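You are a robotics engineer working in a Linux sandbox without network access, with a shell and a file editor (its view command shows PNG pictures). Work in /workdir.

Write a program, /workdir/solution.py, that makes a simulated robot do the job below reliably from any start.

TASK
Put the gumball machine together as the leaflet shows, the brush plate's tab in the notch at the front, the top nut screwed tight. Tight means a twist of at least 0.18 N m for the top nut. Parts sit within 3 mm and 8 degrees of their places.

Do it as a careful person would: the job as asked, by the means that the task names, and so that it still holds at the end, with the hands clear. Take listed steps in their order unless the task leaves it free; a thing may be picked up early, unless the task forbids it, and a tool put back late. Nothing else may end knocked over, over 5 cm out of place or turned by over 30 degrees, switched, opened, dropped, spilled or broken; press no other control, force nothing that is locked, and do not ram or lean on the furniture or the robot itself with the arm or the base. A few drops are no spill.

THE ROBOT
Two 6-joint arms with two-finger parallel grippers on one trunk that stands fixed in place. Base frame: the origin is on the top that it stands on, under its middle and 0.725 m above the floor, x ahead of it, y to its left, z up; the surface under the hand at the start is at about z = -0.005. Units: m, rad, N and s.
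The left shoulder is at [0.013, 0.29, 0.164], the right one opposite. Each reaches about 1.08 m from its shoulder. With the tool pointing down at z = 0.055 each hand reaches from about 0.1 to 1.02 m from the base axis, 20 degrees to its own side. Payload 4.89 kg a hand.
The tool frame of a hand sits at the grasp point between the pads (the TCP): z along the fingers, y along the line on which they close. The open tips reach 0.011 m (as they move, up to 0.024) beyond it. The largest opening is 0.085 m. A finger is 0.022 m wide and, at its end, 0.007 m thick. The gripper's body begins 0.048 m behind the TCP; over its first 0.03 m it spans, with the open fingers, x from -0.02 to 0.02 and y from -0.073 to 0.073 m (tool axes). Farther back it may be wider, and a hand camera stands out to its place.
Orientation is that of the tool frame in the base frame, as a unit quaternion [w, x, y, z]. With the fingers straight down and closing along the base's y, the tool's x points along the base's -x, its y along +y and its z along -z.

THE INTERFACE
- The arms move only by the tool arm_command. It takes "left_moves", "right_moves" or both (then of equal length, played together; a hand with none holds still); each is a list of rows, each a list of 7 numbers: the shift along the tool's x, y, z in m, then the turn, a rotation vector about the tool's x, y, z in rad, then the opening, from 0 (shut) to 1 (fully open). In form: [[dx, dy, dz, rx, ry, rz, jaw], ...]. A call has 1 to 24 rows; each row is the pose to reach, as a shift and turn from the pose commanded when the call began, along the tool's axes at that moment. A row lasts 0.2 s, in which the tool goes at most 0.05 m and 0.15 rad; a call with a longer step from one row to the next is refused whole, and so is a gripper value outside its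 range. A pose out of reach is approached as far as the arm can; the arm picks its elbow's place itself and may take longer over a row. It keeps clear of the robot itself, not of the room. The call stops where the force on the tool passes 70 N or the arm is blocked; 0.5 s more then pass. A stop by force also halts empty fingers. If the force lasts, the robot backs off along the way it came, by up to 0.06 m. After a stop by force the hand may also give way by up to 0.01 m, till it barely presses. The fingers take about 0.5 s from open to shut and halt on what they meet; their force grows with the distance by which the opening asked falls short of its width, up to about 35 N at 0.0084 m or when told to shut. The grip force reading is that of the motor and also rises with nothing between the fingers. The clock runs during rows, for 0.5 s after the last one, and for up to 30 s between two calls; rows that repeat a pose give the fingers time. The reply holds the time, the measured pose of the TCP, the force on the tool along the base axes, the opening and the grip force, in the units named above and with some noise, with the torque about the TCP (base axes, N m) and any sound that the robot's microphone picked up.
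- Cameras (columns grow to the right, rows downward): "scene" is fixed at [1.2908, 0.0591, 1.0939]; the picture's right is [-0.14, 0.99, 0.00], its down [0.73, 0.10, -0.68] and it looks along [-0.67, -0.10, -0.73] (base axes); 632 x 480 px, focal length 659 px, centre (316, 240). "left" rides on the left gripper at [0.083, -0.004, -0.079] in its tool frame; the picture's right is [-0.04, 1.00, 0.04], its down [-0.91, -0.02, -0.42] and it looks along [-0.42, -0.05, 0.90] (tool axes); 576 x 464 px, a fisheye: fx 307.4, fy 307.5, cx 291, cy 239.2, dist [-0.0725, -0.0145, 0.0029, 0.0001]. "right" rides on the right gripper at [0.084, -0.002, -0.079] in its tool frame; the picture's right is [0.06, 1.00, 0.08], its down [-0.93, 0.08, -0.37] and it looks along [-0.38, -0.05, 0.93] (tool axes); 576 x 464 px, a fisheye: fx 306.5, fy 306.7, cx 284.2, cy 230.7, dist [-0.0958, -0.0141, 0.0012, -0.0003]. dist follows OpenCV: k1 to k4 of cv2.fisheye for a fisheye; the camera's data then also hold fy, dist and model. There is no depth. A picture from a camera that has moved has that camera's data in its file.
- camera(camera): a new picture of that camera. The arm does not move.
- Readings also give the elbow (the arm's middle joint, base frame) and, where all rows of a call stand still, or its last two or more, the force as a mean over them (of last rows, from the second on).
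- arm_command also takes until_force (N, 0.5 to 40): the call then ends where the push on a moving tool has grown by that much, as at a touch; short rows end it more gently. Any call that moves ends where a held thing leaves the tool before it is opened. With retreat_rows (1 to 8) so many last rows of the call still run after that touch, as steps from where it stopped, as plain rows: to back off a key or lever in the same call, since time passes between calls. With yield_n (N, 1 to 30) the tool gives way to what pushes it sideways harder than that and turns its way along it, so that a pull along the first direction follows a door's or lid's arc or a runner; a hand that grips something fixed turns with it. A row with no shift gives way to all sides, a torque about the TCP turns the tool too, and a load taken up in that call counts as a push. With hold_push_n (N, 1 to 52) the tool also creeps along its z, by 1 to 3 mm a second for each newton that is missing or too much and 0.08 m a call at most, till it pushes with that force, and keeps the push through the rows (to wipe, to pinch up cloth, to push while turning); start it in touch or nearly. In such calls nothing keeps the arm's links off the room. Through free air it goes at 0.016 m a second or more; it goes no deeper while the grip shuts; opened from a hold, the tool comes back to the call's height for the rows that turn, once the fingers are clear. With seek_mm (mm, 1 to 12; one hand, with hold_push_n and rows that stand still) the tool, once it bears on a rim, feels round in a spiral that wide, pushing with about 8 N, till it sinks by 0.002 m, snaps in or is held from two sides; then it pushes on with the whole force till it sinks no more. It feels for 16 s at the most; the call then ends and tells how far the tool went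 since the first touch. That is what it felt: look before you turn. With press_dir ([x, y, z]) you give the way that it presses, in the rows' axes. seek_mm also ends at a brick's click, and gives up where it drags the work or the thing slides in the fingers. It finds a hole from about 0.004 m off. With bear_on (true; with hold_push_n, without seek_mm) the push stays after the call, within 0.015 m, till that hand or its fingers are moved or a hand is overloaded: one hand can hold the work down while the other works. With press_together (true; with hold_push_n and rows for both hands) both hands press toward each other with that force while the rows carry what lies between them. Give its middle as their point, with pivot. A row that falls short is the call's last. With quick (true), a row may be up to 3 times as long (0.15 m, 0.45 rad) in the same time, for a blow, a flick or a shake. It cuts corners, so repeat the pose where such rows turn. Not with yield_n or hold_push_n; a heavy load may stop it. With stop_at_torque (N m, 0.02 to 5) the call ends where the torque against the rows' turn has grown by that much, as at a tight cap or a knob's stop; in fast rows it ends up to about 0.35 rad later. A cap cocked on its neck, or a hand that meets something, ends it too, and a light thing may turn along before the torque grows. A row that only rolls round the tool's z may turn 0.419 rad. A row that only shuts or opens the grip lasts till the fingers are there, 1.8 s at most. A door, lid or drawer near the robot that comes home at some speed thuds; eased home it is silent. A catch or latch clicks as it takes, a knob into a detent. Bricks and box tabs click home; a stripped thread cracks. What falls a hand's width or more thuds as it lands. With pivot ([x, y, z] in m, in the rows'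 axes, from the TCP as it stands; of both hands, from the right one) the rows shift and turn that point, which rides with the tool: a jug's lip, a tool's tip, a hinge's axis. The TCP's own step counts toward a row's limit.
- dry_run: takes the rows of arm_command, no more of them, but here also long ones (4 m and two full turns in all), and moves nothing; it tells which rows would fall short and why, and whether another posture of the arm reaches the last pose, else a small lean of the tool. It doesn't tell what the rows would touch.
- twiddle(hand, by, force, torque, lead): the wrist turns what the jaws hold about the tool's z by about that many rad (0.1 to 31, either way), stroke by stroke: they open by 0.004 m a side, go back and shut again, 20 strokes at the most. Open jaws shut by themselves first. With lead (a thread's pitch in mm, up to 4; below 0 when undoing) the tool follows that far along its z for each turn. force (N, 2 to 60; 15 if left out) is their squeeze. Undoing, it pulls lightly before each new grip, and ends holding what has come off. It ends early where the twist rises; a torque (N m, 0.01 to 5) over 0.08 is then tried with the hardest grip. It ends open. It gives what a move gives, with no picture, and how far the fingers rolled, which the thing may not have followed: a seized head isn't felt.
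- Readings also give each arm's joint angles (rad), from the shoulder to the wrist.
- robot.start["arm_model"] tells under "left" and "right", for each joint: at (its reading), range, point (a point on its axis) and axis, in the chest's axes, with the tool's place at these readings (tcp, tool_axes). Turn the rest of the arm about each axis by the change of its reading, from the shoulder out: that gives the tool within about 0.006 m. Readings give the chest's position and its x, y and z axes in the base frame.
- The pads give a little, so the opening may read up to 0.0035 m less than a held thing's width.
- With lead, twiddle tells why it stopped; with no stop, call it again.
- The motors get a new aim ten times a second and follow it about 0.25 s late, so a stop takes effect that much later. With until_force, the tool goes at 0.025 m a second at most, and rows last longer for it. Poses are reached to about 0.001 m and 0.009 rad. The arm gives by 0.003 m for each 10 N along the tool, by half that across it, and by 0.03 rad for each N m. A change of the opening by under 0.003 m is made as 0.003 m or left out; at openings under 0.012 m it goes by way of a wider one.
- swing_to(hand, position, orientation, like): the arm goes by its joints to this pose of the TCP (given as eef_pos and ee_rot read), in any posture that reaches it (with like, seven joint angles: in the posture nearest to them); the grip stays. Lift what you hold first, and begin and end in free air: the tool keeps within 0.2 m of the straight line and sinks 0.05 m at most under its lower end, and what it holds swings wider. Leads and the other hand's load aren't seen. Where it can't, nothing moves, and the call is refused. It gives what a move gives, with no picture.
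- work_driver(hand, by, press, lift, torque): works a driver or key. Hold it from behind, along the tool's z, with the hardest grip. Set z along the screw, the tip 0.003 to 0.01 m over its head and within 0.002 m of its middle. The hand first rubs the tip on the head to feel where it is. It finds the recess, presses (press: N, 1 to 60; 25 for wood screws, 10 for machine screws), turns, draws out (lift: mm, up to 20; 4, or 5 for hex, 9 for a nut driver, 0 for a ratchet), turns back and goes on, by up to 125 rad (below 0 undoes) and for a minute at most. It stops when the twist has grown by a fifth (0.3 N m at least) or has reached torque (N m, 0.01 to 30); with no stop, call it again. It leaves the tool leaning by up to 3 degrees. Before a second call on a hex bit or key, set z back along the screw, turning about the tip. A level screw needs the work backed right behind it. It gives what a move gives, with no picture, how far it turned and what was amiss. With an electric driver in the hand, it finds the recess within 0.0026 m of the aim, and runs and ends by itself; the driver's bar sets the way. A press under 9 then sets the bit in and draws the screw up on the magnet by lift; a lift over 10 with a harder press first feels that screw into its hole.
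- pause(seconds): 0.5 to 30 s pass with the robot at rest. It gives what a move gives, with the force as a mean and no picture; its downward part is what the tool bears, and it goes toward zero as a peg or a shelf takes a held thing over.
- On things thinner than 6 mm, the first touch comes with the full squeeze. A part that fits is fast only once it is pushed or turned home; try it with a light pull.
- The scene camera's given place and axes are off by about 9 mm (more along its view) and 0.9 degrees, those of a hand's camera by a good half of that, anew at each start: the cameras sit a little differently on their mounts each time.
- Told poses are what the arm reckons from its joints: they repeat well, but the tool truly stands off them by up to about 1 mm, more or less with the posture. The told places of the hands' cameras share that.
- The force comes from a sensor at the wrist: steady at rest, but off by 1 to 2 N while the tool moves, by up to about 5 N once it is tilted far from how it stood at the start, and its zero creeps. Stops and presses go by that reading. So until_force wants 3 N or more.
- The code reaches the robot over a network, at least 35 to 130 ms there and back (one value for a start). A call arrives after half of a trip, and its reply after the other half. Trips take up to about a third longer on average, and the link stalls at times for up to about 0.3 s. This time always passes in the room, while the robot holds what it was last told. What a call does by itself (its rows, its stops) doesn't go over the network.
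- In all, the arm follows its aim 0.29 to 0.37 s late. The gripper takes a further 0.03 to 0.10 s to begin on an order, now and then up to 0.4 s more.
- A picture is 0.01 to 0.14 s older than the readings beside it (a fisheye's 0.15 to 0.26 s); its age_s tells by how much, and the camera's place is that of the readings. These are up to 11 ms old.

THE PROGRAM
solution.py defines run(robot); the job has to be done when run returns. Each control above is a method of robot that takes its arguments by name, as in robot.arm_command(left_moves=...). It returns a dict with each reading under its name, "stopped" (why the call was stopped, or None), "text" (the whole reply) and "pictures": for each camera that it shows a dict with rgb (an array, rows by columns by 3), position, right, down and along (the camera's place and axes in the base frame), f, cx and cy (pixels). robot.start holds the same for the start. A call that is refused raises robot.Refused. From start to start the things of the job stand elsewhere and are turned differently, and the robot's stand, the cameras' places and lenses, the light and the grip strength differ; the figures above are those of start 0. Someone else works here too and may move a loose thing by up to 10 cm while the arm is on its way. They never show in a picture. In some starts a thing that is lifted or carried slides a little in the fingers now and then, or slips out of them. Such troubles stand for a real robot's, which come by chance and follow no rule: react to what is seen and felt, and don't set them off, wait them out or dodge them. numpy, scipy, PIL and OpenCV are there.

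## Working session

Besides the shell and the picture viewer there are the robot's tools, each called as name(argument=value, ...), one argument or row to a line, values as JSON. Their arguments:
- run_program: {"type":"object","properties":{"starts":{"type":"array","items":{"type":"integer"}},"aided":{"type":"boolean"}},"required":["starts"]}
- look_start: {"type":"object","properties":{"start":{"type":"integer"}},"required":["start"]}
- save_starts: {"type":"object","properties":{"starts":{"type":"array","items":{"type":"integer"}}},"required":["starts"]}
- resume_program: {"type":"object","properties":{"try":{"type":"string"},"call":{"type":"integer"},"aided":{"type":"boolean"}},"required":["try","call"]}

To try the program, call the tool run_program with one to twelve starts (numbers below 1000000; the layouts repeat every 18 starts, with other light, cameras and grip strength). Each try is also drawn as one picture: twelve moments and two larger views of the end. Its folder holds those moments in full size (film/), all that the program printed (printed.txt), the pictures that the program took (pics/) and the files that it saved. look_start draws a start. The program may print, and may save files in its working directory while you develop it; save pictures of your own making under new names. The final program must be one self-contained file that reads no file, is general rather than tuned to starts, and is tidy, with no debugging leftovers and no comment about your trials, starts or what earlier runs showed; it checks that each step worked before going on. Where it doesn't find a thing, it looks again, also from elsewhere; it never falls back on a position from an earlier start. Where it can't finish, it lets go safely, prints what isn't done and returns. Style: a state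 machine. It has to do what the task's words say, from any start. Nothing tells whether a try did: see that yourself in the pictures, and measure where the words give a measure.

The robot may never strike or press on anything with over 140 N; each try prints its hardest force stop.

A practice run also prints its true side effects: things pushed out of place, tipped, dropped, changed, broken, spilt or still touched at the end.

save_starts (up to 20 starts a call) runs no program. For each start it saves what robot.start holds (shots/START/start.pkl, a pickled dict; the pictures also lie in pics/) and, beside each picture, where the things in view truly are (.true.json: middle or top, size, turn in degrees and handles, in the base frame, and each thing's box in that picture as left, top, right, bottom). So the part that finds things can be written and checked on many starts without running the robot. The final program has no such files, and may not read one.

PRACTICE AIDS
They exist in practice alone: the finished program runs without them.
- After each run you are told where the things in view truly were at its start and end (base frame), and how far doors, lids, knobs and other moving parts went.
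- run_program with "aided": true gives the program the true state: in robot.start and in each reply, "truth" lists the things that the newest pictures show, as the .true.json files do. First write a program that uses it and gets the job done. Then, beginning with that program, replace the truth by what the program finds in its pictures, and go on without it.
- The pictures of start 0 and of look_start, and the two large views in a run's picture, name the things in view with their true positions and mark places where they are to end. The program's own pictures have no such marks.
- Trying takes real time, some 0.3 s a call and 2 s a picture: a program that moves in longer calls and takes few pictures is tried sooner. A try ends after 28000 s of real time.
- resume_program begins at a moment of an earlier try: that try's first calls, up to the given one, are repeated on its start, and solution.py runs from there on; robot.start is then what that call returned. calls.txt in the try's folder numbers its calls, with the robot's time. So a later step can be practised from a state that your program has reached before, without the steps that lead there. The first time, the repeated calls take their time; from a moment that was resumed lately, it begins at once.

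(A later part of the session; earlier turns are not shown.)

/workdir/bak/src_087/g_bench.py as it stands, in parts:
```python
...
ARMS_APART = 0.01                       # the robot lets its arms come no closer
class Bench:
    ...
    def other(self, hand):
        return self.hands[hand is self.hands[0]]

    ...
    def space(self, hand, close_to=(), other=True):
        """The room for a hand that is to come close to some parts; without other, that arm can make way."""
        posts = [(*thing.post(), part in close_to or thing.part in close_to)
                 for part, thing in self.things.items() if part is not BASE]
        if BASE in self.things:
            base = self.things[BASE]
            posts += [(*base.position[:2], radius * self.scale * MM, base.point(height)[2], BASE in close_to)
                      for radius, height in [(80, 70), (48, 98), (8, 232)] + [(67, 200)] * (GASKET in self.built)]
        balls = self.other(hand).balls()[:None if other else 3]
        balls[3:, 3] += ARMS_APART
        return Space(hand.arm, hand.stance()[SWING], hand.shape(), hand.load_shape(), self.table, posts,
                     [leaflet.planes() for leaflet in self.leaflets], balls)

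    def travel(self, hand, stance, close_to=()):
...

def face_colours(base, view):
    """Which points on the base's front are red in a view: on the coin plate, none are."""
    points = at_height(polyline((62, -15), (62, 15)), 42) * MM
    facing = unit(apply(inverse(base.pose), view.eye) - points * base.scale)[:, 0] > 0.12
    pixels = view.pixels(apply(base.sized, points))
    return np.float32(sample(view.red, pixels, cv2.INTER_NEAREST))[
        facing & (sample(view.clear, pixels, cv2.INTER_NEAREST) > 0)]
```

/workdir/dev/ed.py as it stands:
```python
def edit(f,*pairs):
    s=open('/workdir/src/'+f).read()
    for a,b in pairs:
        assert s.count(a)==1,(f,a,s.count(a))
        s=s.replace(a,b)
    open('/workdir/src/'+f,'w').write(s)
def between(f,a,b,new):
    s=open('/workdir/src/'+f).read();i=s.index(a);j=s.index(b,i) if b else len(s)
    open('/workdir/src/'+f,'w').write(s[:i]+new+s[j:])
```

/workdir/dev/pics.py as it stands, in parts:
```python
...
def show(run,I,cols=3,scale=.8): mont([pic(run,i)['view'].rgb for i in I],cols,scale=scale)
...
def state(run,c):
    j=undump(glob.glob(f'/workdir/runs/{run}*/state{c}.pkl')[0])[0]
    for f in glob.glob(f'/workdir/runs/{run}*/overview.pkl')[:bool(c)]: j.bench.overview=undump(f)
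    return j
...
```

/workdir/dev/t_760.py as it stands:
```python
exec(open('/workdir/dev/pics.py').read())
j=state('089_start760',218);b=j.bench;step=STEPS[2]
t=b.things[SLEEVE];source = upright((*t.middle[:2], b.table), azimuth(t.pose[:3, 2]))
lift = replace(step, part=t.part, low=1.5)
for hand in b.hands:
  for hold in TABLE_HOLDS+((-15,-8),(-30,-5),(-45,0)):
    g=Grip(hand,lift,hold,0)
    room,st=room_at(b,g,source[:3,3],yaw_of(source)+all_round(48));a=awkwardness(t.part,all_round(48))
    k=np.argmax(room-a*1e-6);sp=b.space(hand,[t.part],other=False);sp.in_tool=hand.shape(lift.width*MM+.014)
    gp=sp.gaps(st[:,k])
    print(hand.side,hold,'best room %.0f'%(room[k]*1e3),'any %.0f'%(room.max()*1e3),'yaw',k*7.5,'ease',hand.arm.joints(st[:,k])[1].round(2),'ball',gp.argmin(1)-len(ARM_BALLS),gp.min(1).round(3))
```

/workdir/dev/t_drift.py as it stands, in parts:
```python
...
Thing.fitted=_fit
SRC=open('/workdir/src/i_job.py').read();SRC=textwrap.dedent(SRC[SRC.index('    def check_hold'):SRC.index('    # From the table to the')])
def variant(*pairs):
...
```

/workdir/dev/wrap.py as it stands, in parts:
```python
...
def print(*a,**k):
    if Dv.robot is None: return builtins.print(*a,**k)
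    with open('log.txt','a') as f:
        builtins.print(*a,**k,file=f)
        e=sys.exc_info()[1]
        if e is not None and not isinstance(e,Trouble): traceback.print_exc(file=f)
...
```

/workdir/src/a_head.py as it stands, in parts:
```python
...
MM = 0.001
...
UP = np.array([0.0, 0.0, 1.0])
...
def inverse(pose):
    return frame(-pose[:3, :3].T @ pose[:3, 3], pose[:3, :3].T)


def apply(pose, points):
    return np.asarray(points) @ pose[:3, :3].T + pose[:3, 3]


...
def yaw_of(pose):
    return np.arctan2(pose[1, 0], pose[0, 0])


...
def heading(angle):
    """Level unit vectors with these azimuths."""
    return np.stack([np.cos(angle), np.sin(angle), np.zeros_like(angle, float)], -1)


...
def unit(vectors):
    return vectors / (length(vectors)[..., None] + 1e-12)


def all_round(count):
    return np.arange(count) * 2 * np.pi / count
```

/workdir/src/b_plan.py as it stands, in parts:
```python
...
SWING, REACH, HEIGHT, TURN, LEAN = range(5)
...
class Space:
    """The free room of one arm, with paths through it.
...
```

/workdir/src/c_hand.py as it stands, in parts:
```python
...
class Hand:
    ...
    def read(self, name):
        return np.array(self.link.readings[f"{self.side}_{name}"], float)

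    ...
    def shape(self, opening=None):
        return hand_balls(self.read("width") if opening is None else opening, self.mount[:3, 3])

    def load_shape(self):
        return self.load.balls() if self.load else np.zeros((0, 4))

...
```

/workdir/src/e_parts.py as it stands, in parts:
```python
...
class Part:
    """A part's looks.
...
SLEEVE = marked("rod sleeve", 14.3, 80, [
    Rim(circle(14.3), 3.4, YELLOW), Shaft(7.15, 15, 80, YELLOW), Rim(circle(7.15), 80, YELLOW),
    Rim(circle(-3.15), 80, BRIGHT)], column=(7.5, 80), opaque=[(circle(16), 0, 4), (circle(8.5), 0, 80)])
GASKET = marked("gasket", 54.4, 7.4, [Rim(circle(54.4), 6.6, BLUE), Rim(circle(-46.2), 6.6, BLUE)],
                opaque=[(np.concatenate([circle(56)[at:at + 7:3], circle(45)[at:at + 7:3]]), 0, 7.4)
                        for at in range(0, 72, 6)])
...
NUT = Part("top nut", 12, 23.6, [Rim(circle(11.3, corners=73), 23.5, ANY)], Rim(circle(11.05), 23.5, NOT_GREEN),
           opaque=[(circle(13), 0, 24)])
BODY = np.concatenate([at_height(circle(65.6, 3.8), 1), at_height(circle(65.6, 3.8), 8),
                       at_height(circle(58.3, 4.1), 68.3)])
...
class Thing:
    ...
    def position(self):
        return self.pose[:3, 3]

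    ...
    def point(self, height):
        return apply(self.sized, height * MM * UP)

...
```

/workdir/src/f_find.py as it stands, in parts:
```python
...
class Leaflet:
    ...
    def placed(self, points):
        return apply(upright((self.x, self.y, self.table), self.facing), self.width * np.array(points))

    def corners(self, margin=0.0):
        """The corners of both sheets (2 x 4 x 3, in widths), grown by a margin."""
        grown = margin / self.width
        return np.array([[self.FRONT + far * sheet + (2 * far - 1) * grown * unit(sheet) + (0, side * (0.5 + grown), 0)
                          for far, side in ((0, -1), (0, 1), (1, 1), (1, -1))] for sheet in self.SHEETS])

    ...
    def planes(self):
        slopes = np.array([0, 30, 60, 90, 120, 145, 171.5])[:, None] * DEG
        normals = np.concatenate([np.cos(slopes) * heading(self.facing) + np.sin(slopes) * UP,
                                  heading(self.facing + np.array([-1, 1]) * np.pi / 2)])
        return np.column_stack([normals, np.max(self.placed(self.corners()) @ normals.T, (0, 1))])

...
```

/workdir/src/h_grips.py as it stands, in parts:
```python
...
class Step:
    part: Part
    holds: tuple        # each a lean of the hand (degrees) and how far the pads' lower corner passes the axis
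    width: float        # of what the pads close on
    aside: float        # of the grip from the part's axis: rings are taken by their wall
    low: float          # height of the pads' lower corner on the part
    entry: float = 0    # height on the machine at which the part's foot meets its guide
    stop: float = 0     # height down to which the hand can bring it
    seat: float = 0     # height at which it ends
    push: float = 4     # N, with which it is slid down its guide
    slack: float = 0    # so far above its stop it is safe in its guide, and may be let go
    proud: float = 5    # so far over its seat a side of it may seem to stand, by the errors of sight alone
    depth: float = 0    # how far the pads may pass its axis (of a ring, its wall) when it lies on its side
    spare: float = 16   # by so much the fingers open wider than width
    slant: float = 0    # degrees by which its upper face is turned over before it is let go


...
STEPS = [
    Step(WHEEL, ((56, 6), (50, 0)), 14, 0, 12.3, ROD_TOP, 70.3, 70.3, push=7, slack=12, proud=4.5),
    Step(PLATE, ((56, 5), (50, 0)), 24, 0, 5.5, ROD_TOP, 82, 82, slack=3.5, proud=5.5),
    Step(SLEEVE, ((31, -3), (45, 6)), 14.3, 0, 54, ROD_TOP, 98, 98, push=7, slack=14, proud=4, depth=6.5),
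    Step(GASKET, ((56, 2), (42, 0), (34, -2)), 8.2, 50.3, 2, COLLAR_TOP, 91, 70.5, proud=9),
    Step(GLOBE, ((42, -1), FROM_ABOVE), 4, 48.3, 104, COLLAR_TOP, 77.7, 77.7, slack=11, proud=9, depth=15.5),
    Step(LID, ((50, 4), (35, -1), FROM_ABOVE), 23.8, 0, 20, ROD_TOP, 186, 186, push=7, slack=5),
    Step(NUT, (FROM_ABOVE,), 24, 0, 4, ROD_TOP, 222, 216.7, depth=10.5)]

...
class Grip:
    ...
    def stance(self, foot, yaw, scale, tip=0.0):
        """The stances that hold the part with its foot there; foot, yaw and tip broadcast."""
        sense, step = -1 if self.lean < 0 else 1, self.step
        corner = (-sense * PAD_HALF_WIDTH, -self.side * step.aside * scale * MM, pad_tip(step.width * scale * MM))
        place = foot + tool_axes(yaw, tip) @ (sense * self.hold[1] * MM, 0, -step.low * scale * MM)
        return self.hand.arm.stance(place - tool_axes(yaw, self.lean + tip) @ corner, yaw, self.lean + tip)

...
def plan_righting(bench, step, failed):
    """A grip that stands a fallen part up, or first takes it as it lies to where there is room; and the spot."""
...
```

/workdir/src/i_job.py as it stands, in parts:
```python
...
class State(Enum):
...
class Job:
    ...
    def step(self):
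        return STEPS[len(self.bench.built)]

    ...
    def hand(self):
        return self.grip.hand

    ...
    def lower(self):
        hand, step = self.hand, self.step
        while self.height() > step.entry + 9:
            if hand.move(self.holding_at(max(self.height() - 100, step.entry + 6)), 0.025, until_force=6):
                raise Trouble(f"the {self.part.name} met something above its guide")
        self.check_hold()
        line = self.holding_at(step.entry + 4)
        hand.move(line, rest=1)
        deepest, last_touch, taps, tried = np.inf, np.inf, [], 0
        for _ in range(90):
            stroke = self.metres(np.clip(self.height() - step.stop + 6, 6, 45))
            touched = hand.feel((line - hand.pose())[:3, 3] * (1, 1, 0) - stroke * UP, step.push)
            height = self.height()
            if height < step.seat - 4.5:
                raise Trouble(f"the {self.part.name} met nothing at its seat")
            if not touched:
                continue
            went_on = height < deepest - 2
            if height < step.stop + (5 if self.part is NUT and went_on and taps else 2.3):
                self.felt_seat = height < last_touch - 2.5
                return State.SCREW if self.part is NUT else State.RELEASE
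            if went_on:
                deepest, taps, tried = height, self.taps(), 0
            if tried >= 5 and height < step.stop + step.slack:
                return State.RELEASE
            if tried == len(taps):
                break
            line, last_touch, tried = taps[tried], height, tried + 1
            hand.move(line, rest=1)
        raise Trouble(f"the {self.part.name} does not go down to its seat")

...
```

```bash
cd /workdir && sed -n 1,200p src/e_parts.py; grep -n "def planes" -A16 src/*.py; cat dev/build.sh; sed -n 1,30p src/a_head.py
```

```text
# ---------------------------------------------------------------------------------------------
# The parts' outlines, and their fit to pictures
#
# Sizes here are in mm, for a machine of scale 1; the true scale is found at each start. A part's
# frame lies on its axis at its foot, with z up and x toward the front (notch, tab).
# ---------------------------------------------------------------------------------------------

def circle(radius, squareness=2, corners=25):
    """A contour round the axis; a radius below zero makes it that of a hole."""
    ring = heading(np.sign(radius) * np.linspace(0, 2 * np.pi, int(np.clip(abs(radius) * 2.5, corners, 73))))[:, :2]
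    return abs(radius) * ring / np.linalg.norm(ring, squareness, axis=1, keepdims=True)


def polyline(*corners, step=3):
    legs = [np.linspace(first, last, int(length(np.subtract(last, first)) / step) + 2)[:-1]
            for first, last in zip(corners, corners[1:])]
    return np.concatenate(legs + [corners[-1:]])


def arc(radius, first, last):
    return radius * heading(np.linspace(first, last, int((last - first) / 4) + 2) * DEG)[:, :2]


def at_height(contour, height):
    return np.column_stack([contour, np.full(len(contour), height)])


@dataclass
class Rim:
    """A level edge, by its contour with the material on the left."""
    contour: np.ndarray
    height: float
    shade: tuple

    def edges(self, eye):
        corners = MM * at_height(self.contour, self.height)
        along = unit(np.diff(corners, axis=0))
        return Edges((corners[1:] + corners[:-1]) / 2, along, np.cross(along, UP), self.shade)

    def support(self, normals):
        """Where planes with these normals touch the rim, if it is round."""
        radius = length(self.contour[0]) * np.sign(self.contour[1, 1])
        return MM * (radius * unit(normals * [1, 1, 0]) + self.height * UP)


@dataclass
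class Lip(Rim):
    """The rim at the upper (end 1) or lower (end -1) end of a glass tube, where it borders on less glass."""
    end: int

    def edges(self, eye):
        edges = super().edges(eye)
        sight = eye - edges.points
        return edges[self.end * sight[:, 2] * np.sum(sight * edges.outward, -1) < 0]


@dataclass
class Shaft:
    """The two flanks of a cylinder on the axis."""
    radius: float
    bottom: float
    top: float
    shade: tuple

    def edges(self, eye):
        count = int((self.top - self.bottom) * length(unit(eye - self.top * MM * UP)[:2]) / 2)
        spread = np.arccos(min(self.radius * MM / (length(eye[:2]) + 1e-9), 1))
        return joined([straight_edge(MM * (self.radius * side + self.bottom * UP),
                                     MM * (self.radius * side + self.top * UP), side, self.shade, count)
                       for side in heading(azimuth(eye) + np.array([-spread, spread]))])


@dataclass
class Gleam(Shaft):
    """The patch on a lying chrome cylinder that mirrors the room and not the table; top is its free end."""
    spread: float

    def edges(self, eye):
        sides = -heading(azimuth(-eye) / 2 + np.linspace(-1, 1, int(self.radius * self.spread)) * self.spread)
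        ends, around = MM * (self.radius * sides + np.outer((self.bottom, self.top), UP)[:, None]), np.cross(UP, sides)
        return joined([Edges(ends[1], around, np.sign(self.top - self.bottom) * UP, self.shade),
                       straight_edge(*ends[:, 0], -around[0], self.shade, 6),
                       straight_edge(*ends[:, -1], around[-1], self.shade, 6)])


@dataclass
class Hull:
    """The silhouette of a convex body, by its corners."""
    corners: np.ndarray
    shade: tuple
    step: float = 5

    def edges(self, eye):
        corners = MM * self.corners
        axes = np.linalg.svd((corners.mean(0) - eye)[None])[2]
        rays = (corners - eye) @ axes.T
        order = cv2.convexHull(np.float32(rays[:, 1:] / rays[:, :1]), returnPoints=False)[:, 0]
        sides = corners[np.roll(order, -1)] - corners[order]
        ends = np.cumsum(length(sides))
        way = np.arange(0, ends[-1], self.step * MM)
        side = np.searchsorted(ends, way)
        along = unit(sides[side])
        points = (corners[order] + sides)[side] - (ends[side] - way)[:, None] * along
        outward = np.cross(along, unit(points - eye))
        return Edges(points, along, outward * np.sign(outward @ (eye - corners.mean(0)))[:, None], self.shade)


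@dataclass
class Ball:
    """A sphere on the axis, of which only a belt is there."""
    radius: float
    middle: float
    belt: float
    shade: tuple

    def edges(self, eye):
        centre, radius = self.middle * MM * UP, self.radius * MM
        toward, share = unit(eye - centre), min(radius / length(eye - centre), 1)
        ring = heading(all_round(120))[:, :2] @ np.linalg.svd(toward[None])[2][1:]
        outward = share * toward + np.sqrt(1 - share ** 2) * ring
        edges = Edges(centre + radius * outward, np.cross(toward, ring), outward, self.shade)
        return edges[np.abs(outward[:, 2]) * self.radius < self.belt / 2]

    def support(self, normals):
        return MM * (self.middle * UP + self.radius * normals)


@dataclass(eq=False)
class Part:
    """A part's looks.

    mark is the round feature by which it is found; column (radius, top) hides the features behind it;
    it looks the same every period degrees (0: it is round); opaque lists prisms that can't be seen
    through; details are features that show only from close by. A part that has fallen over has looks
    of its own: its axis then leans by tip degrees, its middle is at the height lying, and its mark
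    tells its place only within play. One that stands on its hub, or hangs on something, may droop to
    any side by so many degrees.
    """
    name: str
    radius: float
    height: float
    features: list
    mark: object
    column: tuple = (0, 0)
    period: int = 0
    opaque: list = ()
    details: list = ()
    tip: float = 0.0
    lying: float = 0.0
    play: float = 0.0
    droop: float = 0.0

    @property
    def middle_height(self):
        return self.lying or self.height / 2

    def edges(self, eye):
        close = length(eye - self.height * MM * UP) < 0.21
        edges = joined([feature.edges(eye) for feature in [*self.features, *self.details * int(close)]])
        (radius, top), sight = np.array(self.column) * MM, eye - edges.points
        nearest = -np.sum(edges.points[:, :2] * sight[:, :2], -1) / (length(sight[:, :2]) ** 2 + 1e-12)
        share = np.minimum(nearest, (top - edges.points[:, 2]) / np.maximum(sight[:, 2], 1e-6))
        behind = (share > 0) & (length((edges.points + share[:, None] * sight)[:, :2]) < radius)
        return edges[~behind | (length(edges.points[:, :2]) < radius + 0.5 * MM)]


def drum(radius, bottom, top, shade, step):
    return Hull(np.concatenate([at_height(circle(radius), height) for height in (bottom, top)]), shade, step)


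def marked(name, radius, height, features, **more):
    return Part(name, radius, height, features, features[0], **more)


def wheel_face(height):
    holes = [circle(-10.6) + 26.3 * out[:2] for out in heading(all_round(3))]
    return [Rim(contour, height, WHITE) for contour in [circle(41.3), *holes]]


def plate_face(height):
    tab = polyline((41.5, -4.5), (45.2, -4.5), (45.2, 4.5), (41.5, 4.5), step=1.5)
    sides = polyline((10.6, 39.8), (-2.5, 13.5), step=2), polyline((-2.5, -13.5), (10.6, -39.8), step=2)
    return [Rim(contour, height, ANY) for contour in [arc(41.2, -73, -8), arc(41.2, 8, 73), tab, *sides]]


WHEEL = marked("candy wheel", 41.3, 27.2, [*wheel_face(11.3), Rim(circle(-3.3), 27.2, BRIGHT)], period=120,
               opaque=[(circle(43)[::3], 0, 12)])
PLATE = Part("brush plate", 45.3, 16.9,
             [Rim(circle(-8.25), 16.9, BRIGHT), Rim(circle(12), 16.9, ANY), *plate_face(1.8)],
             Rim(circle(41.2), 1.8, NOT_GREEN), column=(12.2, 16.9), period=360,
             opaque=[(np.concatenate([arc(47, -78, 78)[::3], circle(14)[::3]]), 0, 4), (circle(13.5), 0, 17)])
SLEEVE = marked("rod sleeve", 14.3, 80, [
    Rim(circle(14.3), 3.4, YELLOW), Shaft(7.15, 15, 80, YELLOW), Rim(circle(7.15), 80, YELLOW),
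    Rim(circle(-3.15), 80, BRIGHT)], column=(7.5, 80), opaque=[(circle(16), 0, 4), (circle(8.5), 0, 80)])
GASKET = marked("gasket", 54.4, 7.4, [Rim(circle(54.4), 6.6, BLUE), Rim(circle(-46.2), 6.6, BLUE)],
                opaque=[(np.concatenate([circle(56)[at:at + 7:3], circle(45)[at:at + 7:3]]), 0, 7.4)
                        for at in range(0, 72, 6)])
GLOBE = Part("globe", 67, 115, [Ball(63.9, 57.6, 84, DARK_LINE)], Ball(66.7, 57.6, 84, SHADOW),
src/f_find.py:147:    def planes(self):
src/f_find.py-148-        slopes = np.array([0, 30, 60, 90, 120, 145, 171.5])[:, None] * DEG
src/f_find.py-149-        normals = np.concatenate([np.cos(slopes) * heading(self.facing) + np.sin(slopes) * UP,
src/f_find.py-150-                                  heading(self.facing + np.array([-1, 1]) * np.pi / 2)])
src/f_find.py-151-        return np.column_stack([normals, np.max(self.placed(self.corners()) @ normals.T, (0, 1))])
src/f_find.py-152-
src/f_find.py-153-    def contrast(self, views, margin):
src/f_find.py-154-        """How much more like paper the views look just inside of its outline than just outside."""
src/f_find.py-155-        inside, outside = (self.placed(self.border(side * margin)).reshape(-1, 3) for side in (-1, 1))
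src/f_find.py-156-        eyes = np.array([view.eye for view in views])[:, None]
src/f_find.py-157-        rays, free = outside - eyes, True
src/f_find.py-158-        for corners in self.placed(self.corners()):
src/f_find.py-159-            sides = np.cross(corners - eyes, np.roll(corners, 1, 0) - eyes) @ rays.transpose(0, 2, 1)
src/f_find.py-160-            free = free & (np.abs(np.sign(sides).sum(1)) < 4)
src/f_find.py-161-        total, count = 0, 20
src/f_find.py-162-        for view, chosen in zip(views, free):
src/f_find.py-163-            pixels = view.pixels([inside[chosen], outside[chosen]])
#!/bin/bash
# usage: build.sh "python statements" [extra file]
cd /workdir; cat src/*.py dev/wrap.py $2 > solution.py; echo "$1" >> solution.py; python -c "import ast;ast.parse(open('solution.py').read())"
"""Put the gumball machine together: wheel, brush plate, sleeve, gasket, globe, lid, top nut.

The job is a state machine (class Job, at the end of the file). Below it lie, in this order:
geometry, arm kinematics and path planning, the hands, pictures, the parts' outlines and
their fit to pictures, and the search for things on the table. Units are m, rad, N and s.
"""
import contextlib
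import copy
import itertools
import re
from dataclasses import dataclass, replace
from enum import Enum, auto
from functools import cached_property

import cv2
import numpy as np
from scipy import ndimage, optimize
from scipy.spatial.transform import Rotation


class Trouble(Exception):
    """A step did not work; the state machine decides how to go on."""


# ---------------------------------------------------------------------------------------------
# Geometry
# ---------------------------------------------------------------------------------------------

MM = 0.001
DEG = np.pi / 180
```

```bash
cd /workdir && sed -n 200,360p src/e_parts.py
```

```text
GLOBE = Part("globe", 67, 115, [Ball(63.9, 57.6, 84, DARK_LINE)], Ball(66.7, 57.6, 84, SHADOW),
             details=[Rim(circle(-46.5), 115, NOT_GREEN), Rim(circle(49.8), 115, NOT_GREEN),
                      Rim(circle(47.5), 6.5, DARK_LINE)])
LID = marked("lid", 52.7, 31, [Rim(circle(52.7), 9, RED), Rim(circle(-3.2), 31, BRIGHT)],
             opaque=[(circle(54.5)[::3], 4, 10)])
NUT = Part("top nut", 12, 23.6, [Rim(circle(11.3, corners=73), 23.5, ANY)], Rim(circle(11.05), 23.5, NOT_GREEN),
           opaque=[(circle(13), 0, 24)])
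BODY = np.concatenate([at_height(circle(65.6, 3.8), 1), at_height(circle(65.6, 3.8), 8),
                       at_height(circle(58.3, 4.1), 68.3)])
BASE = Part("base", 82, 227, [Rim(circle(43.95), 93.3, PALE_LINE), Shaft(2.8, 150, 227, ANY),
                              Rim(circle(2.45), 226.5, ANY), Hull(BODY, RED)], Rim(circle(42.3), 93.3, RED), period=90)

LYING_GLOBE = Part("globe", 76, 115,
                   GLOBE.features + [Lip(circle(49.5), 57.6 + 57.1 * end, GLASS, end) for end in (1, -1)],
                   Ball(66.7, 66.7, 84, SHADOW), period=180, tip=90, lying=66.7)
LYING_SLEEVE = Part("rod sleeve", 43, 80, [drum(7.15, 3.4, 80, YELLOW, 4), drum(14.3, 0, 3.4, YELLOW, 2)],
                    Ball(7.15, 10.8, 14, YELLOW), period=360, tip=95.3, lying=10.8, play=33)
LYING_NUT = Part("top nut", 17, 23.6, [Gleam(11.5, 11, 23.6, NOT_GREEN, 1.2), Gleam(7.4, 11, 0, NOT_GREEN, 0.75)],
                 Ball(10, 12, 20, NOT_GREEN), period=360, tip=90, lying=12)
LEANING_NUT = replace(LYING_NUT, tip=70, lying=11.2)
UPTURNED_NUT = Part("top nut", 12, 23.6, [Rim(circle(7.4), 0, ANY), Rim(circle(-3), 0, BRIGHT)],
                    Rim(circle(11.3), 12.6, NOT_GREEN), tip=180, lying=11.8)
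UPTURNED_WHEEL = Part("candy wheel", 41.3, 27.2, [*wheel_face(0), Rim(circle(-3.3), 0, BRIGHT)],
                      Rim(circle(40.5), 25, WHITE), period=120, tip=180, lying=14.5, droop=24)
UPTURNED_PLATE = Part("brush plate", 45.3, 16.9,
                      [Rim(circle(-8.25), 0, BRIGHT), Rim(arc(12, 115, 245), 0, ANY), *plate_face(0.5)],
                      Rim(circle(40), 7, NOT_GREEN), period=360, tip=158, lying=12.7, play=6)
UPTURNED_LID = Part("lid", 52.7, 31, [Rim(circle(52.7), 6, RED)], Rim(circle(52.7), 25, RED), tip=180)
HANGING_GASKET = replace(GASKET, droop=90)
FALLEN = {WHEEL: [UPTURNED_WHEEL], PLATE: [UPTURNED_PLATE], SLEEVE: [LYING_SLEEVE], GASKET: [HANGING_GASKET],
          GLOBE: [LYING_GLOBE], LID: [UPTURNED_LID], NUT: [LYING_NUT, LEANING_NUT, UPTURNED_NUT]}


def may_move(shifts=(), turns=(), growth=0.0):
    """The freedom of a fit, from vectors along which the thing may shift and about which it may turn."""
    return np.array([(*shift, 0, 0, 0, 0) for shift in shifts] + [(0, 0, 0, *turn, 0) for turn in turns]
                    + [(0, 0, 0, 0, 0, 0, growth)])


def on_the_level(part, rise=0.0, growth=0.0):
    """The freedom of a part that rests on something level."""
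    rocks = part is LYING_GLOBE or part.droop > 0
    return may_move(np.diag([0.01, 0.01, rise]), 0.2 * np.diag([rocks, rocks, bool(part.period)]), growth)


@dataclass
class Thing:
    """A part somewhere. seen tells how many of its outlines were in sight, agreement their share on edges."""
    part: Part
    pose: np.ndarray
    scale: float
    seen: float = 0.0
    agreement: float = 0.0

    @property
    def position(self):
        return self.pose[:3, 3]

    @property
    def sized(self):
        return self.pose @ np.diag([self.scale] * 3 + [1])

    @property
    def middle(self):
        return self.point(self.part.height / 2)

    def point(self, height):
        return apply(self.sized, height * MM * UP)

    def balls(self):
        """Balls (x, y, z, radius) that cover it."""
        radius, half = self.part.radius, self.part.height / 2
        size = max(min(radius, half), 15)
        centres = (max(half, size) * UP + max(radius - size, 0) * heading(all_round(8))
                   + max(half - size, 0) * np.outer(np.linspace(-1, 1, 8), UP))
        return at_height(apply(self.sized, MM * centres), 1.2 * size * self.scale * MM)

    def post(self):
        """An upright cylinder (x, y, radius, top) that covers it."""
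        x, y, z = self.middle
        return x, y, self.part.radius * self.scale * MM, z + self.part.middle_height * self.scale * MM

    def solids(self):
        """Corners of convex bodies that cover what can't be seen through."""
        return [apply(self.sized, MM * np.concatenate([at_height(contour, height) for height in heights]))
                for contour, *heights in self.part.opaque]

    def outline(self, view):
        """The edges that a view can show of it, with their pixels and normals, and their share of all."""
        edges = self.part.edges(apply(inverse(self.pose), view.eye) / self.scale)
        pixels, normals = edges.seen(view, self.sized)
        clear = sample(view.clear, pixels, cv2.INTER_NEAREST) > 0
        return edges[clear], pixels[clear], normals[clear], clear.mean()

    def promise(self, views, reach):
        """How much of an edge its outline finds when it is shifted within reach."""
        total = 0.0
        for view in views:
            edges, pixels, normals, share = self.outline(view)
            if share > 0.3:
                pixels += best_shift(view, pixels, normals, edges.shades, self.in_pixels(view, reach))
                total += np.sqrt(np.clip(edge_strength(view, pixels, normals, edges.shades), 0, 40)).mean()
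        return total

    def evidence(self, view):
        """Its promise beyond chance, weighed by how much of it is in sight: hidden edges prove nothing."""
        return (self.promise([view], 0.001) - 2) * self.outline(view)[3]

    def in_pixels(self, view, size):
        return np.ceil(size * view.lens.focal[0] / length(view.eye - self.middle))

    def judged(self, views):
        """The thing with its agreement: edges count where they lie on the outline and run along it."""
        seen = agreed = 0.0
        for view in views:
            edges, pixels, normals, share = self.outline(view)
            if share > 0.3:
                found, strength = nearest_edges(view, pixels, normals, edges.shades, 1.5)
                across = np.abs(edge_strength(view, found, normals @ QUARTER_TURN, edges.shades))
                seen += share
                agreed += share * np.mean(np.clip((strength - 1.5 * across - 1) / 3, 0, 1))
        return replace(self, seen=seen, agreement=agreed / (seen + 1e-9))

    def fitted(self, views, freedom, reach, pivot=None):
        """The thing moved onto the edges that the views show within reach of its outline.

        Each row of freedom is a way in which it may move, and about how far: a shift (3 numbers),
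        a turn about the pivot (3) and a growth (1).
        """
        pivot = frame(self.middle if pivot is None else pivot)
        freedom = freedom[length(freedom) > 0]
        free = unit(freedom)

        def moved(values):
            change = values @ free
            return replace(self, pose=pivot @ small_pose(change) @ inverse(pivot) @ self.pose,
                           scale=self.scale + change[6])

        def misses(values):
            sized = moved(values).sized
            return np.concatenate([np.sum((view.pixels(apply(sized, points)) - found) * normals, -1)
                                   for view, points, found, normals in matches] + [[]])

        values = np.zeros(len(free))
        for leap, step, tolerance in ((reach, 3, 2.0), (0, 3, 1.0), (0, 2, 0.6), (0, 2, 0.4)):
            thing, matches = moved(values), []
            for view in views:
                edges, pixels, normals, share = thing.outline(view)
                if share > 0.3:
                    if leap:
                        pixels += best_shift(view, pixels, normals, edges.shades, thing.in_pixels(view, leap))
                    found, strength = nearest_edges(view, pixels, normals, edges.shades, step)
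                    matches.append((view, *(array[strength > 2] for array in (edges.points, found, normals))))
            values = least_squares(misses, values, length(freedom), tolerance, 2)
        return moved(values).judged(views)


def likeliest(guesses, views, reach):
    return max(guesses, key=lambda guess: guess.promise(views, reach))
```

```bash
cd /workdir && python dev/t_760.py; ls runs | tail -15; ls runs/089_start760* | head -30
```

```text
left (15, -8) best room -7 any 0 yaw 210.0 ease [0.64 0.64] ball [17  7] [-0.007  0.024]
left (0, -11) best room -18 any -8 yaw 30.0 ease [0.56 0.44] ball [10 16] [-0.018  0.025]
left (27, -5) best room -7 any 0 yaw 210.0 ease [0.55 0.55] ball [17 17] [-0.007  0.029]
left (36, -2) best room -7 any 0 yaw 210.0 ease [0.42 0.42] ball [17 17] [-0.007  0.029]
left (48, 0) best room -8 any -5 yaw 202.5 ease [0.34 0.34] ball [17 -1] [-0.008  0.018]
left (-15, -8) best room -7 any 0 yaw 30.0 ease [0.71 0.69] ball [16 16] [-0.007  0.027]
left (-30, -5) best room -6 any 1 yaw 30.0 ease [0.5 0.5] ball [16 16] [-0.006  0.029]
left (-45, 0) best room -7 any -5 yaw 30.0 ease [0.3 0.3] ball [16 -1] [-0.007  0.02 ]
right (15, -8) best room -10 any 0 yaw 202.5 ease [0.06 0.06] ball [13 17] [-0.01   0.026]
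right (0, -11) best room -18 any -8 yaw 30.0 ease [0.41 0.41] ball [10 16] [-0.018  0.025]
right (27, -5) best room -23 any -8 yaw 172.5 ease [0.36 0.36] ball [11 17] [-0.023  0.019]
right (36, -2) best room -18 any -11 yaw 172.5 ease [0.35 0.35] ball [13 -4] [-0.018 -0.002]
right (48, 0) best room -17 any -12 yaw 165.0 ease [0.13 0.13] ball [13 -5] [-0.017  0.013]
right (-15, -8) best room -7 any 0 yaw 30.0 ease [0.35 0.35] ball [16 16] [-0.007  0.027]
right (-30, -5) best room -21 any -8 yaw 0.0 ease [0.34 0.34] ball [-4 -3] [-0.021  0.007]
right (-45, 0) best room -19 any -12 yaw 345.0 ease [0.18 0.18] ball [12 16] [-0.019  0.018]
088_start749
088_start753
088_start757
089_start758
089_start759
089_start760
089_start761
089_start762
089_start763
089_start764
089_start765
089_start766
089_start767
089_start768
089_start769
calls.txt
film
film.png
log.txt
overview.pkl
pic000.pkl
pic001.pkl
pic002.pkl
pic003.pkl
pic004.pkl
pic005.pkl
pic006.pkl
pic007.pkl
pic008.pkl
pic009.pkl
pic010.pkl
pic011.pkl
pic012.pkl
pic013.pkl
pic014.pkl
pic015.pkl
pic016.pkl
pic017.pkl
pic018.pkl
pic019.pkl
pic020.pkl
pic021.pkl
pic022.pkl
pic023.pkl
pic024.pkl
```

```bash
cd /workdir && cp -r src bak/src_089 && python - <<'EOF'
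exec(open('/workdir/dev/ed.py').read())
edit('h_grips.py',("ROD_TOP, 222, 216.7, depth=10.5)]","ROD_TOP, 222, 216.7, slack=3.5, depth=10.5)]"),
 ("# so far above its stop it is safe in its guide, and may be let go","# so far above its stop it is safe in its guide"))
edit('i_job.py',("""        deepest, last_touch, taps, tried = np.inf, np.inf, [], 0
""","""        deepest, last_touch, taps, tried = np.inf, np.inf, [], 0
        when_down = State.SCREW if self.part is NUT else State.RELEASE
"""),
("""                return State.SCREW if self.part is NUT else State.RELEASE
""","""                return when_down
"""),
("""            if tried >= 5 and height < step.stop + step.slack:
                return State.RELEASE
""","""            if tried >= 5 and height < step.stop + step.slack:
                return when_down
"""))
EOF
sed -n 30,103p src/a_head.py; sed -n 110,152p src/f_find.py
```

```text
DEG = np.pi / 180
UP = np.array([0.0, 0.0, 1.0])
QUARTER_TURN = np.array([[0, 1], [-1, 0]])


def frame(position=(0, 0, 0), axes=np.eye(3)):
    """A 4 x 4 pose."""
    pose = np.eye(4)
    pose[:3, :3], pose[:3, 3] = axes, position
    return pose


def rotation(vector):
    return cv2.Rodrigues(np.asarray(vector, float))[0]


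def rotation_vector(axes):
    return Rotation.from_matrix(axes).as_rotvec()


def inverse(pose):
    return frame(-pose[:3, :3].T @ pose[:3, 3], pose[:3, :3].T)


def apply(pose, points):
    return np.asarray(points) @ pose[:3, :3].T + pose[:3, 3]


def shifted(pose, shift):
    return frame(shift) @ pose


def turned(pose, vector, about):
    """The pose turned by a rotation vector about a point, both in the base frame."""
    axes = rotation(vector)
    return frame(about - axes @ about, axes) @ pose


def upright(position, yaw=0.0):
    return frame(position, rotation(yaw * UP))


def yaw_of(pose):
    return np.arctan2(pose[1, 0], pose[0, 0])


def tilt_of(pose):
    return np.arccos(np.clip(pose[2, 2], -1, 1))


def heading(angle):
    """Level unit vectors with these azimuths."""
    return np.stack([np.cos(angle), np.sin(angle), np.zeros_like(angle, float)], -1)


def azimuth(vector):
    return np.arctan2(vector[..., 1], vector[..., 0])


def wrap(angle):
    return (angle + np.pi) % (2 * np.pi) - np.pi


def length(vectors):
    return np.linalg.norm(vectors, axis=-1)


def unit(vectors):
    return vectors / (length(vectors)[..., None] + 1e-12)


def all_round(count):
    return np.arange(count) * 2 * np.pi / count

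    middle, span = np.append(place + 0.07 * UP, 0 * UP), np.array([0.12, 0.12, 0.065, 1.3, 1.3, 0])
    guesses = middle + span * random.uniform(-1, 1, (20000, 6))
    for spread in 0.75 ** np.arange(14):
        guesses = np.clip(guesses, middle - span, middle + span)
        rings = guesses[:, None, :3] + ring @ Rotation.from_rotvec(-guesses[:, 3:]).as_matrix()
        worth = sum(np.maximum(sample(depth, view.pixels(rings)), 96 - 40 * spread).mean(1)
                    for view, depth in zip(views, depths))
        best = guesses[np.argsort(-worth)[:100]]
        guesses = np.repeat(best, 40, 0) + 0.12 * spread * span * random.normal(size=(4000, 6))
    return Thing(HANGING_GASKET, frame(best[0, :3], rotation(best[0, 3:])), scale).judged(views)


@dataclass
class Leaflet:
    """A sheet that leans over a foot sheet: x, y, the azimuth that it faces, and its width."""
    x: float
    y: float
    facing: float
    width: float
    table: float = -0.005

    FRONT = np.array([0.229, 0, 0])                             # in widths; both sheets begin here
    SHEETS = np.array([(-0.364, 0, 0.632), (-0.458, 0, 0)])

    def placed(self, points):
        return apply(upright((self.x, self.y, self.table), self.facing), self.width * np.array(points))

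    def corners(self, margin=0.0):
        """The corners of both sheets (2 x 4 x 3, in widths), grown by a margin."""
        grown = margin / self.width
        return np.array([[self.FRONT + far * sheet + (2 * far - 1) * grown * unit(sheet) + (0, side * (0.5 + grown), 0)
                          for far, side in ((0, -1), (0, 1), (1, 1), (1, -1))] for sheet in self.SHEETS])

    def border(self, margin):
        corners = self.corners(margin)
        return np.linspace(corners, np.roll(corners, 1, 1), 9, axis=1)[:, 1:-1].reshape(2, -1, 3)

    def planes(self):
        slopes = np.array([0, 30, 60, 90, 120, 145, 171.5])[:, None] * DEG
        normals = np.concatenate([np.cos(slopes) * heading(self.facing) + np.sin(slopes) * UP,
                                  heading(self.facing + np.array([-1, 1]) * np.pi / 2)])
        return np.column_stack([normals, np.max(self.placed(self.corners()) @ normals.T, (0, 1))])
```

```bash
cd /workdir && python - <<'EOF'
exec(open('/workdir/dev/ed.py').read())
edit('a_head.py',("""def all_round(count):
    return np.arange(count) * 2 * np.pi / count
""","""def all_round(count):
    return np.arange(count) * 2 * np.pi / count


def planes_round(points, normals):
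    \"\"\"The planes (outward normal, offset) that touch a cloud of points.\"\"\"
    return np.column_stack([normals, np.max(points.reshape(-1, 3) @ normals.T, 0)])
"""))
edit('f_find.py',("        return np.column_stack([normals, np.max(self.placed(self.corners()) @ normals.T, (0, 1))])",
"        return planes_round(self.placed(self.corners()), normals)"))
edit('e_parts.py',("""BASE = Part("base", 82""","""KNOB_AND_CHUTE = np.array([(80, side, height) for side in (-25, 25) for height in (0, 62)])
BASE = Part("base", 82"""))
edit('g_bench.py',("""        if BASE in self.things:
            base = self.things[BASE]
            posts += [(*base.position[:2], radius * self.scale * MM, base.point(height)[2], BASE in close_to)
                      for radius, height in [(80, 70), (48, 98), (8, 232)] + [(67, 200)] * (GASKET in self.built)]
        balls = self.other(hand).balls()[:None if other else 3]
        balls[3:, 3] += ARMS_APART
        return Space(hand.arm, hand.stance()[SWING], hand.shape(), hand.load_shape(), self.table, posts,
                     [leaflet.planes() for leaflet in self.leaflets], balls)
""","""        solids = [leaflet.planes() for leaflet in self.leaflets]
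        if BASE in self.things:
            base, close = self.things[BASE], BASE in close_to
            tiers = [(80, 70, True), (48, 98, close), (8, 232, close)] + [(67, 200, close)] * (GASKET in self.built)
            posts += [(*base.position[:2], radius * self.scale * MM, base.point(height)[2], arm_only)
                      for radius, height, arm_only in tiers]
            solids += [] if close else [body_planes(base)]
        balls = self.other(hand).balls()[:None if other else 3]
        balls[3:, 3] += ARMS_APART
        return Space(hand.arm, hand.stance()[SWING], hand.shape(), hand.load_shape(), self.table, posts, solids, balls)
"""),
("""def face_colours(base, view):""","""def body_planes(base):
    sides = heading(yaw_of(base.pose) + all_round(16))
    return planes_round(apply(base.sized, MM * np.concatenate([BODY, KNOB_AND_CHUTE])),
                        unit(np.concatenate([sides + 0.12 * UP, sides + UP, [UP]])))


def face_colours(base, view):"""))
EOF
cat dev/off.py | head -20; dev/build.sh ""; python dev/t_760.py; python - <<'EOF'
exec(open('/workdir/dev/pics.py').read())
j=state('089_start760',218);b=j.bench;step=STEPS[2]
import time;t=time.time()
g,spot=plan_righting(b,step,[]);print(g.hand.side,g.hold,g.room,g.pick_yaw,g.tip,spot[:3,3],time.time()-t)
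EOF
```

```text
import pickle,sys,glob,time,os;sys.path.insert(0,'/workdir/dev')
from mont import *
for f in sorted(glob.glob('/workdir/src/*.py')): exec(compile(open(f).read(),f,'exec'))
np.set_printoptions(precision=4,suppress=True,linewidth=170)
def toolpose(p,h=None):
    r=p['readings'];h=h or p['cam'];return frame(r[h+'_eef_pos'],Rotation.from_quat(np.roll(r[h+'_ee_rot'],-1)).as_matrix())
def load(run,verbose=True):
    D=pickle.load(open(glob.glob(f'/workdir/runs/{run}*/log.pkl')[0],'rb'))
    D['lens']={c:Lens(p) for c,p in D['start']['pictures'].items() if c!='scene'}
    D['V']=[View(p,D['lens'][p['cam']]) if p['cam']!='scene' else None for p in D['log']]
    for cam in('left','right'):
        I=[i for i,p in enumerate(D['log']) if p['cam']==cam and p['tag'] in('start','around')];V=[D['V'][i] for i in I]
        for v in V: v.clear[cv2.blur(v.rgb.max(2),(5,5))<35]=0
        n=calibrate_aim(V);m=calibrate_place(V,inverse(toolpose(D['log'][I[0]]))@V[0].told,D['log'][I[1]]['readings'][cam+'_width'])
        c=V[0].lens.correction
        if verbose: print(cam,n,m,c[:3,3]*1e3,rotation_vector(c[:3,:3])/DEG)
    return D
from cam0 import plane
def side(D,i,c,ur,vr,res,g=5,gam=.8):
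    v=D['V'][i];c=np.array(c,float);a=azimuth(v.eye-c)
left (15, -8) best room -1 any 12 yaw 210.0 ease [0.64 0.64] ball [17  7] [-0.001  0.024]
left (0, -11) best room -9 any -5 yaw 30.0 ease [0.56 0.44] ball [10  6] [-0.009  0.026]
left (27, -5) best room -0 any 12 yaw 210.0 ease [0.55 0.55] ball [17 17] [-0.     0.029]
left (36, -2) best room -1 any 9 yaw 210.0 ease [0.42 0.42] ball [17 17] [-0.001  0.029]
left (48, 0) best room -4 any -4 yaw 195.0 ease [0.3 0.3] ball [17 17] [-0.004  0.026]
left (-15, -8) best room -1 any 12 yaw 30.0 ease [0.71 0.69] ball [16 16] [-0.001  0.029]
left (-30, -5) best room 1 any 13 yaw 30.0 ease [0.5 0.5] ball [16 16] [0.001 0.03 ]
left (-45, 0) best room -2 any 2 yaw 22.5 ease [0.38 0.38] ball [16 -1] [-0.002  0.019]
right (15, -8) best room -3 any 12 yaw 202.5 ease [0.06 0.06] ball [17 17] [-0.003  0.026]
right (0, -11) best room -9 any -5 yaw 30.0 ease [0.41 0.41] ball [10  6] [-0.009  0.026]
right (27, -5) best room -14 any 5 yaw 172.5 ease [0.36 0.36] ball [-4 17] [-0.014  0.019]
right (36, -2) best room -11 any 2 yaw 172.5 ease [0.35 0.35] ball [-5 -4] [-0.011 -0.002]
right (48, 0) best room -15 any 1 yaw 165.0 ease [0.13 0.13] ball [-6 -5] [-0.015  0.013]
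right (-15, -8) best room -1 any 12 yaw 30.0 ease [0.35 0.35] ball [16 16] [-0.001  0.029]
right (-30, -5) best room -11 any 5 yaw 352.5 ease [0.36 0.36] ball [12 -3] [-0.011  0.016]
right (-45, 0) best room -12 any 0 yaw 345.0 ease [0.18 0.18] ball [12 16] [-0.012  0.018]Traceback (most recent call last):
  File "<stdin>", line 4, in <module>
  File "/workdir/src/h_grips.py", line 205, in plan_righting
    raise Trouble(f"no hand can stand the {step.part.name} up")
Trouble: no hand can stand the rod sleeve up
```

```bash
cd /workdir && rm -f /tmp/v.png; tail -12 runs/089_start760/log.txt | cut -c1-220; ls runs/089_start760/pic*.pkl | tail -1; python - <<'EOF'
exec(open('/workdir/dev/pics.py').read())
n=len(glob.glob('/workdir/runs/089_start760/pic*.pkl'))
show('089_start760',[n-2,n-1],2,1.0)
j=state('089_start760',218);b=j.bench
t=b.things[SLEEVE];B=b.things[BASE]
print([ (apply(inverse(B.sized),t.point(h))*1e3).round(1) for h in (0,40,80)])
EOF
```

```text
[call 306 t 801 real 861] 2 SEEK
    fit base pic 102 agree 0.80 seen 2.00 shift [-0.   0.1 -0.1] yaw 0.1 true-est [-1. -0.  1.] tall -1 yaw -1
    find rod sleeve pic 102 ('0.70', 95.3, array([ 0.5336, -0.2822,  0.0034]), array([ 0.8234, -0.5599, -0.0924]), 'true-est [-1. -1.  1.] tall -39 yaw 2')
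    find rod sleeve pic 102 ('0.70', 95.3, array([ 0.5336, -0.2822,  0.0034]), array([ 0.8234, -0.5599, -0.0924]), 'true-est [-1. -1.  1.] tall -39 yaw 2')
    find rod sleeve pic 104 ('0.77', 95.3, array([ 0.5336, -0.2821,  0.0034]), array([ 0.83  , -0.55  , -0.0924]), 'true-est [-1. -1.  1.] tall -39 yaw 2')
[call 317 t 839 real 893] 2 CHOOSE
CHOOSE: no hand can stand the rod sleeve up
    grip left (31, -3) 0 yaws 172 518 room 29 
[call 317 t 839 real 896] 2 RECOVER
[call 317 t 839 real 896] 2 SEEK
[call 317 t 839 real 896] 2 FINISH
not fitted: rod sleeve, gasket, globe, lid, top nut
runs/089_start760/pic104.pkl
[array([ -79.3, -110.1,   16.2]), array([-36.2, -98.6,  12.1]), array([  6.9, -87. ,   8. ])]
```

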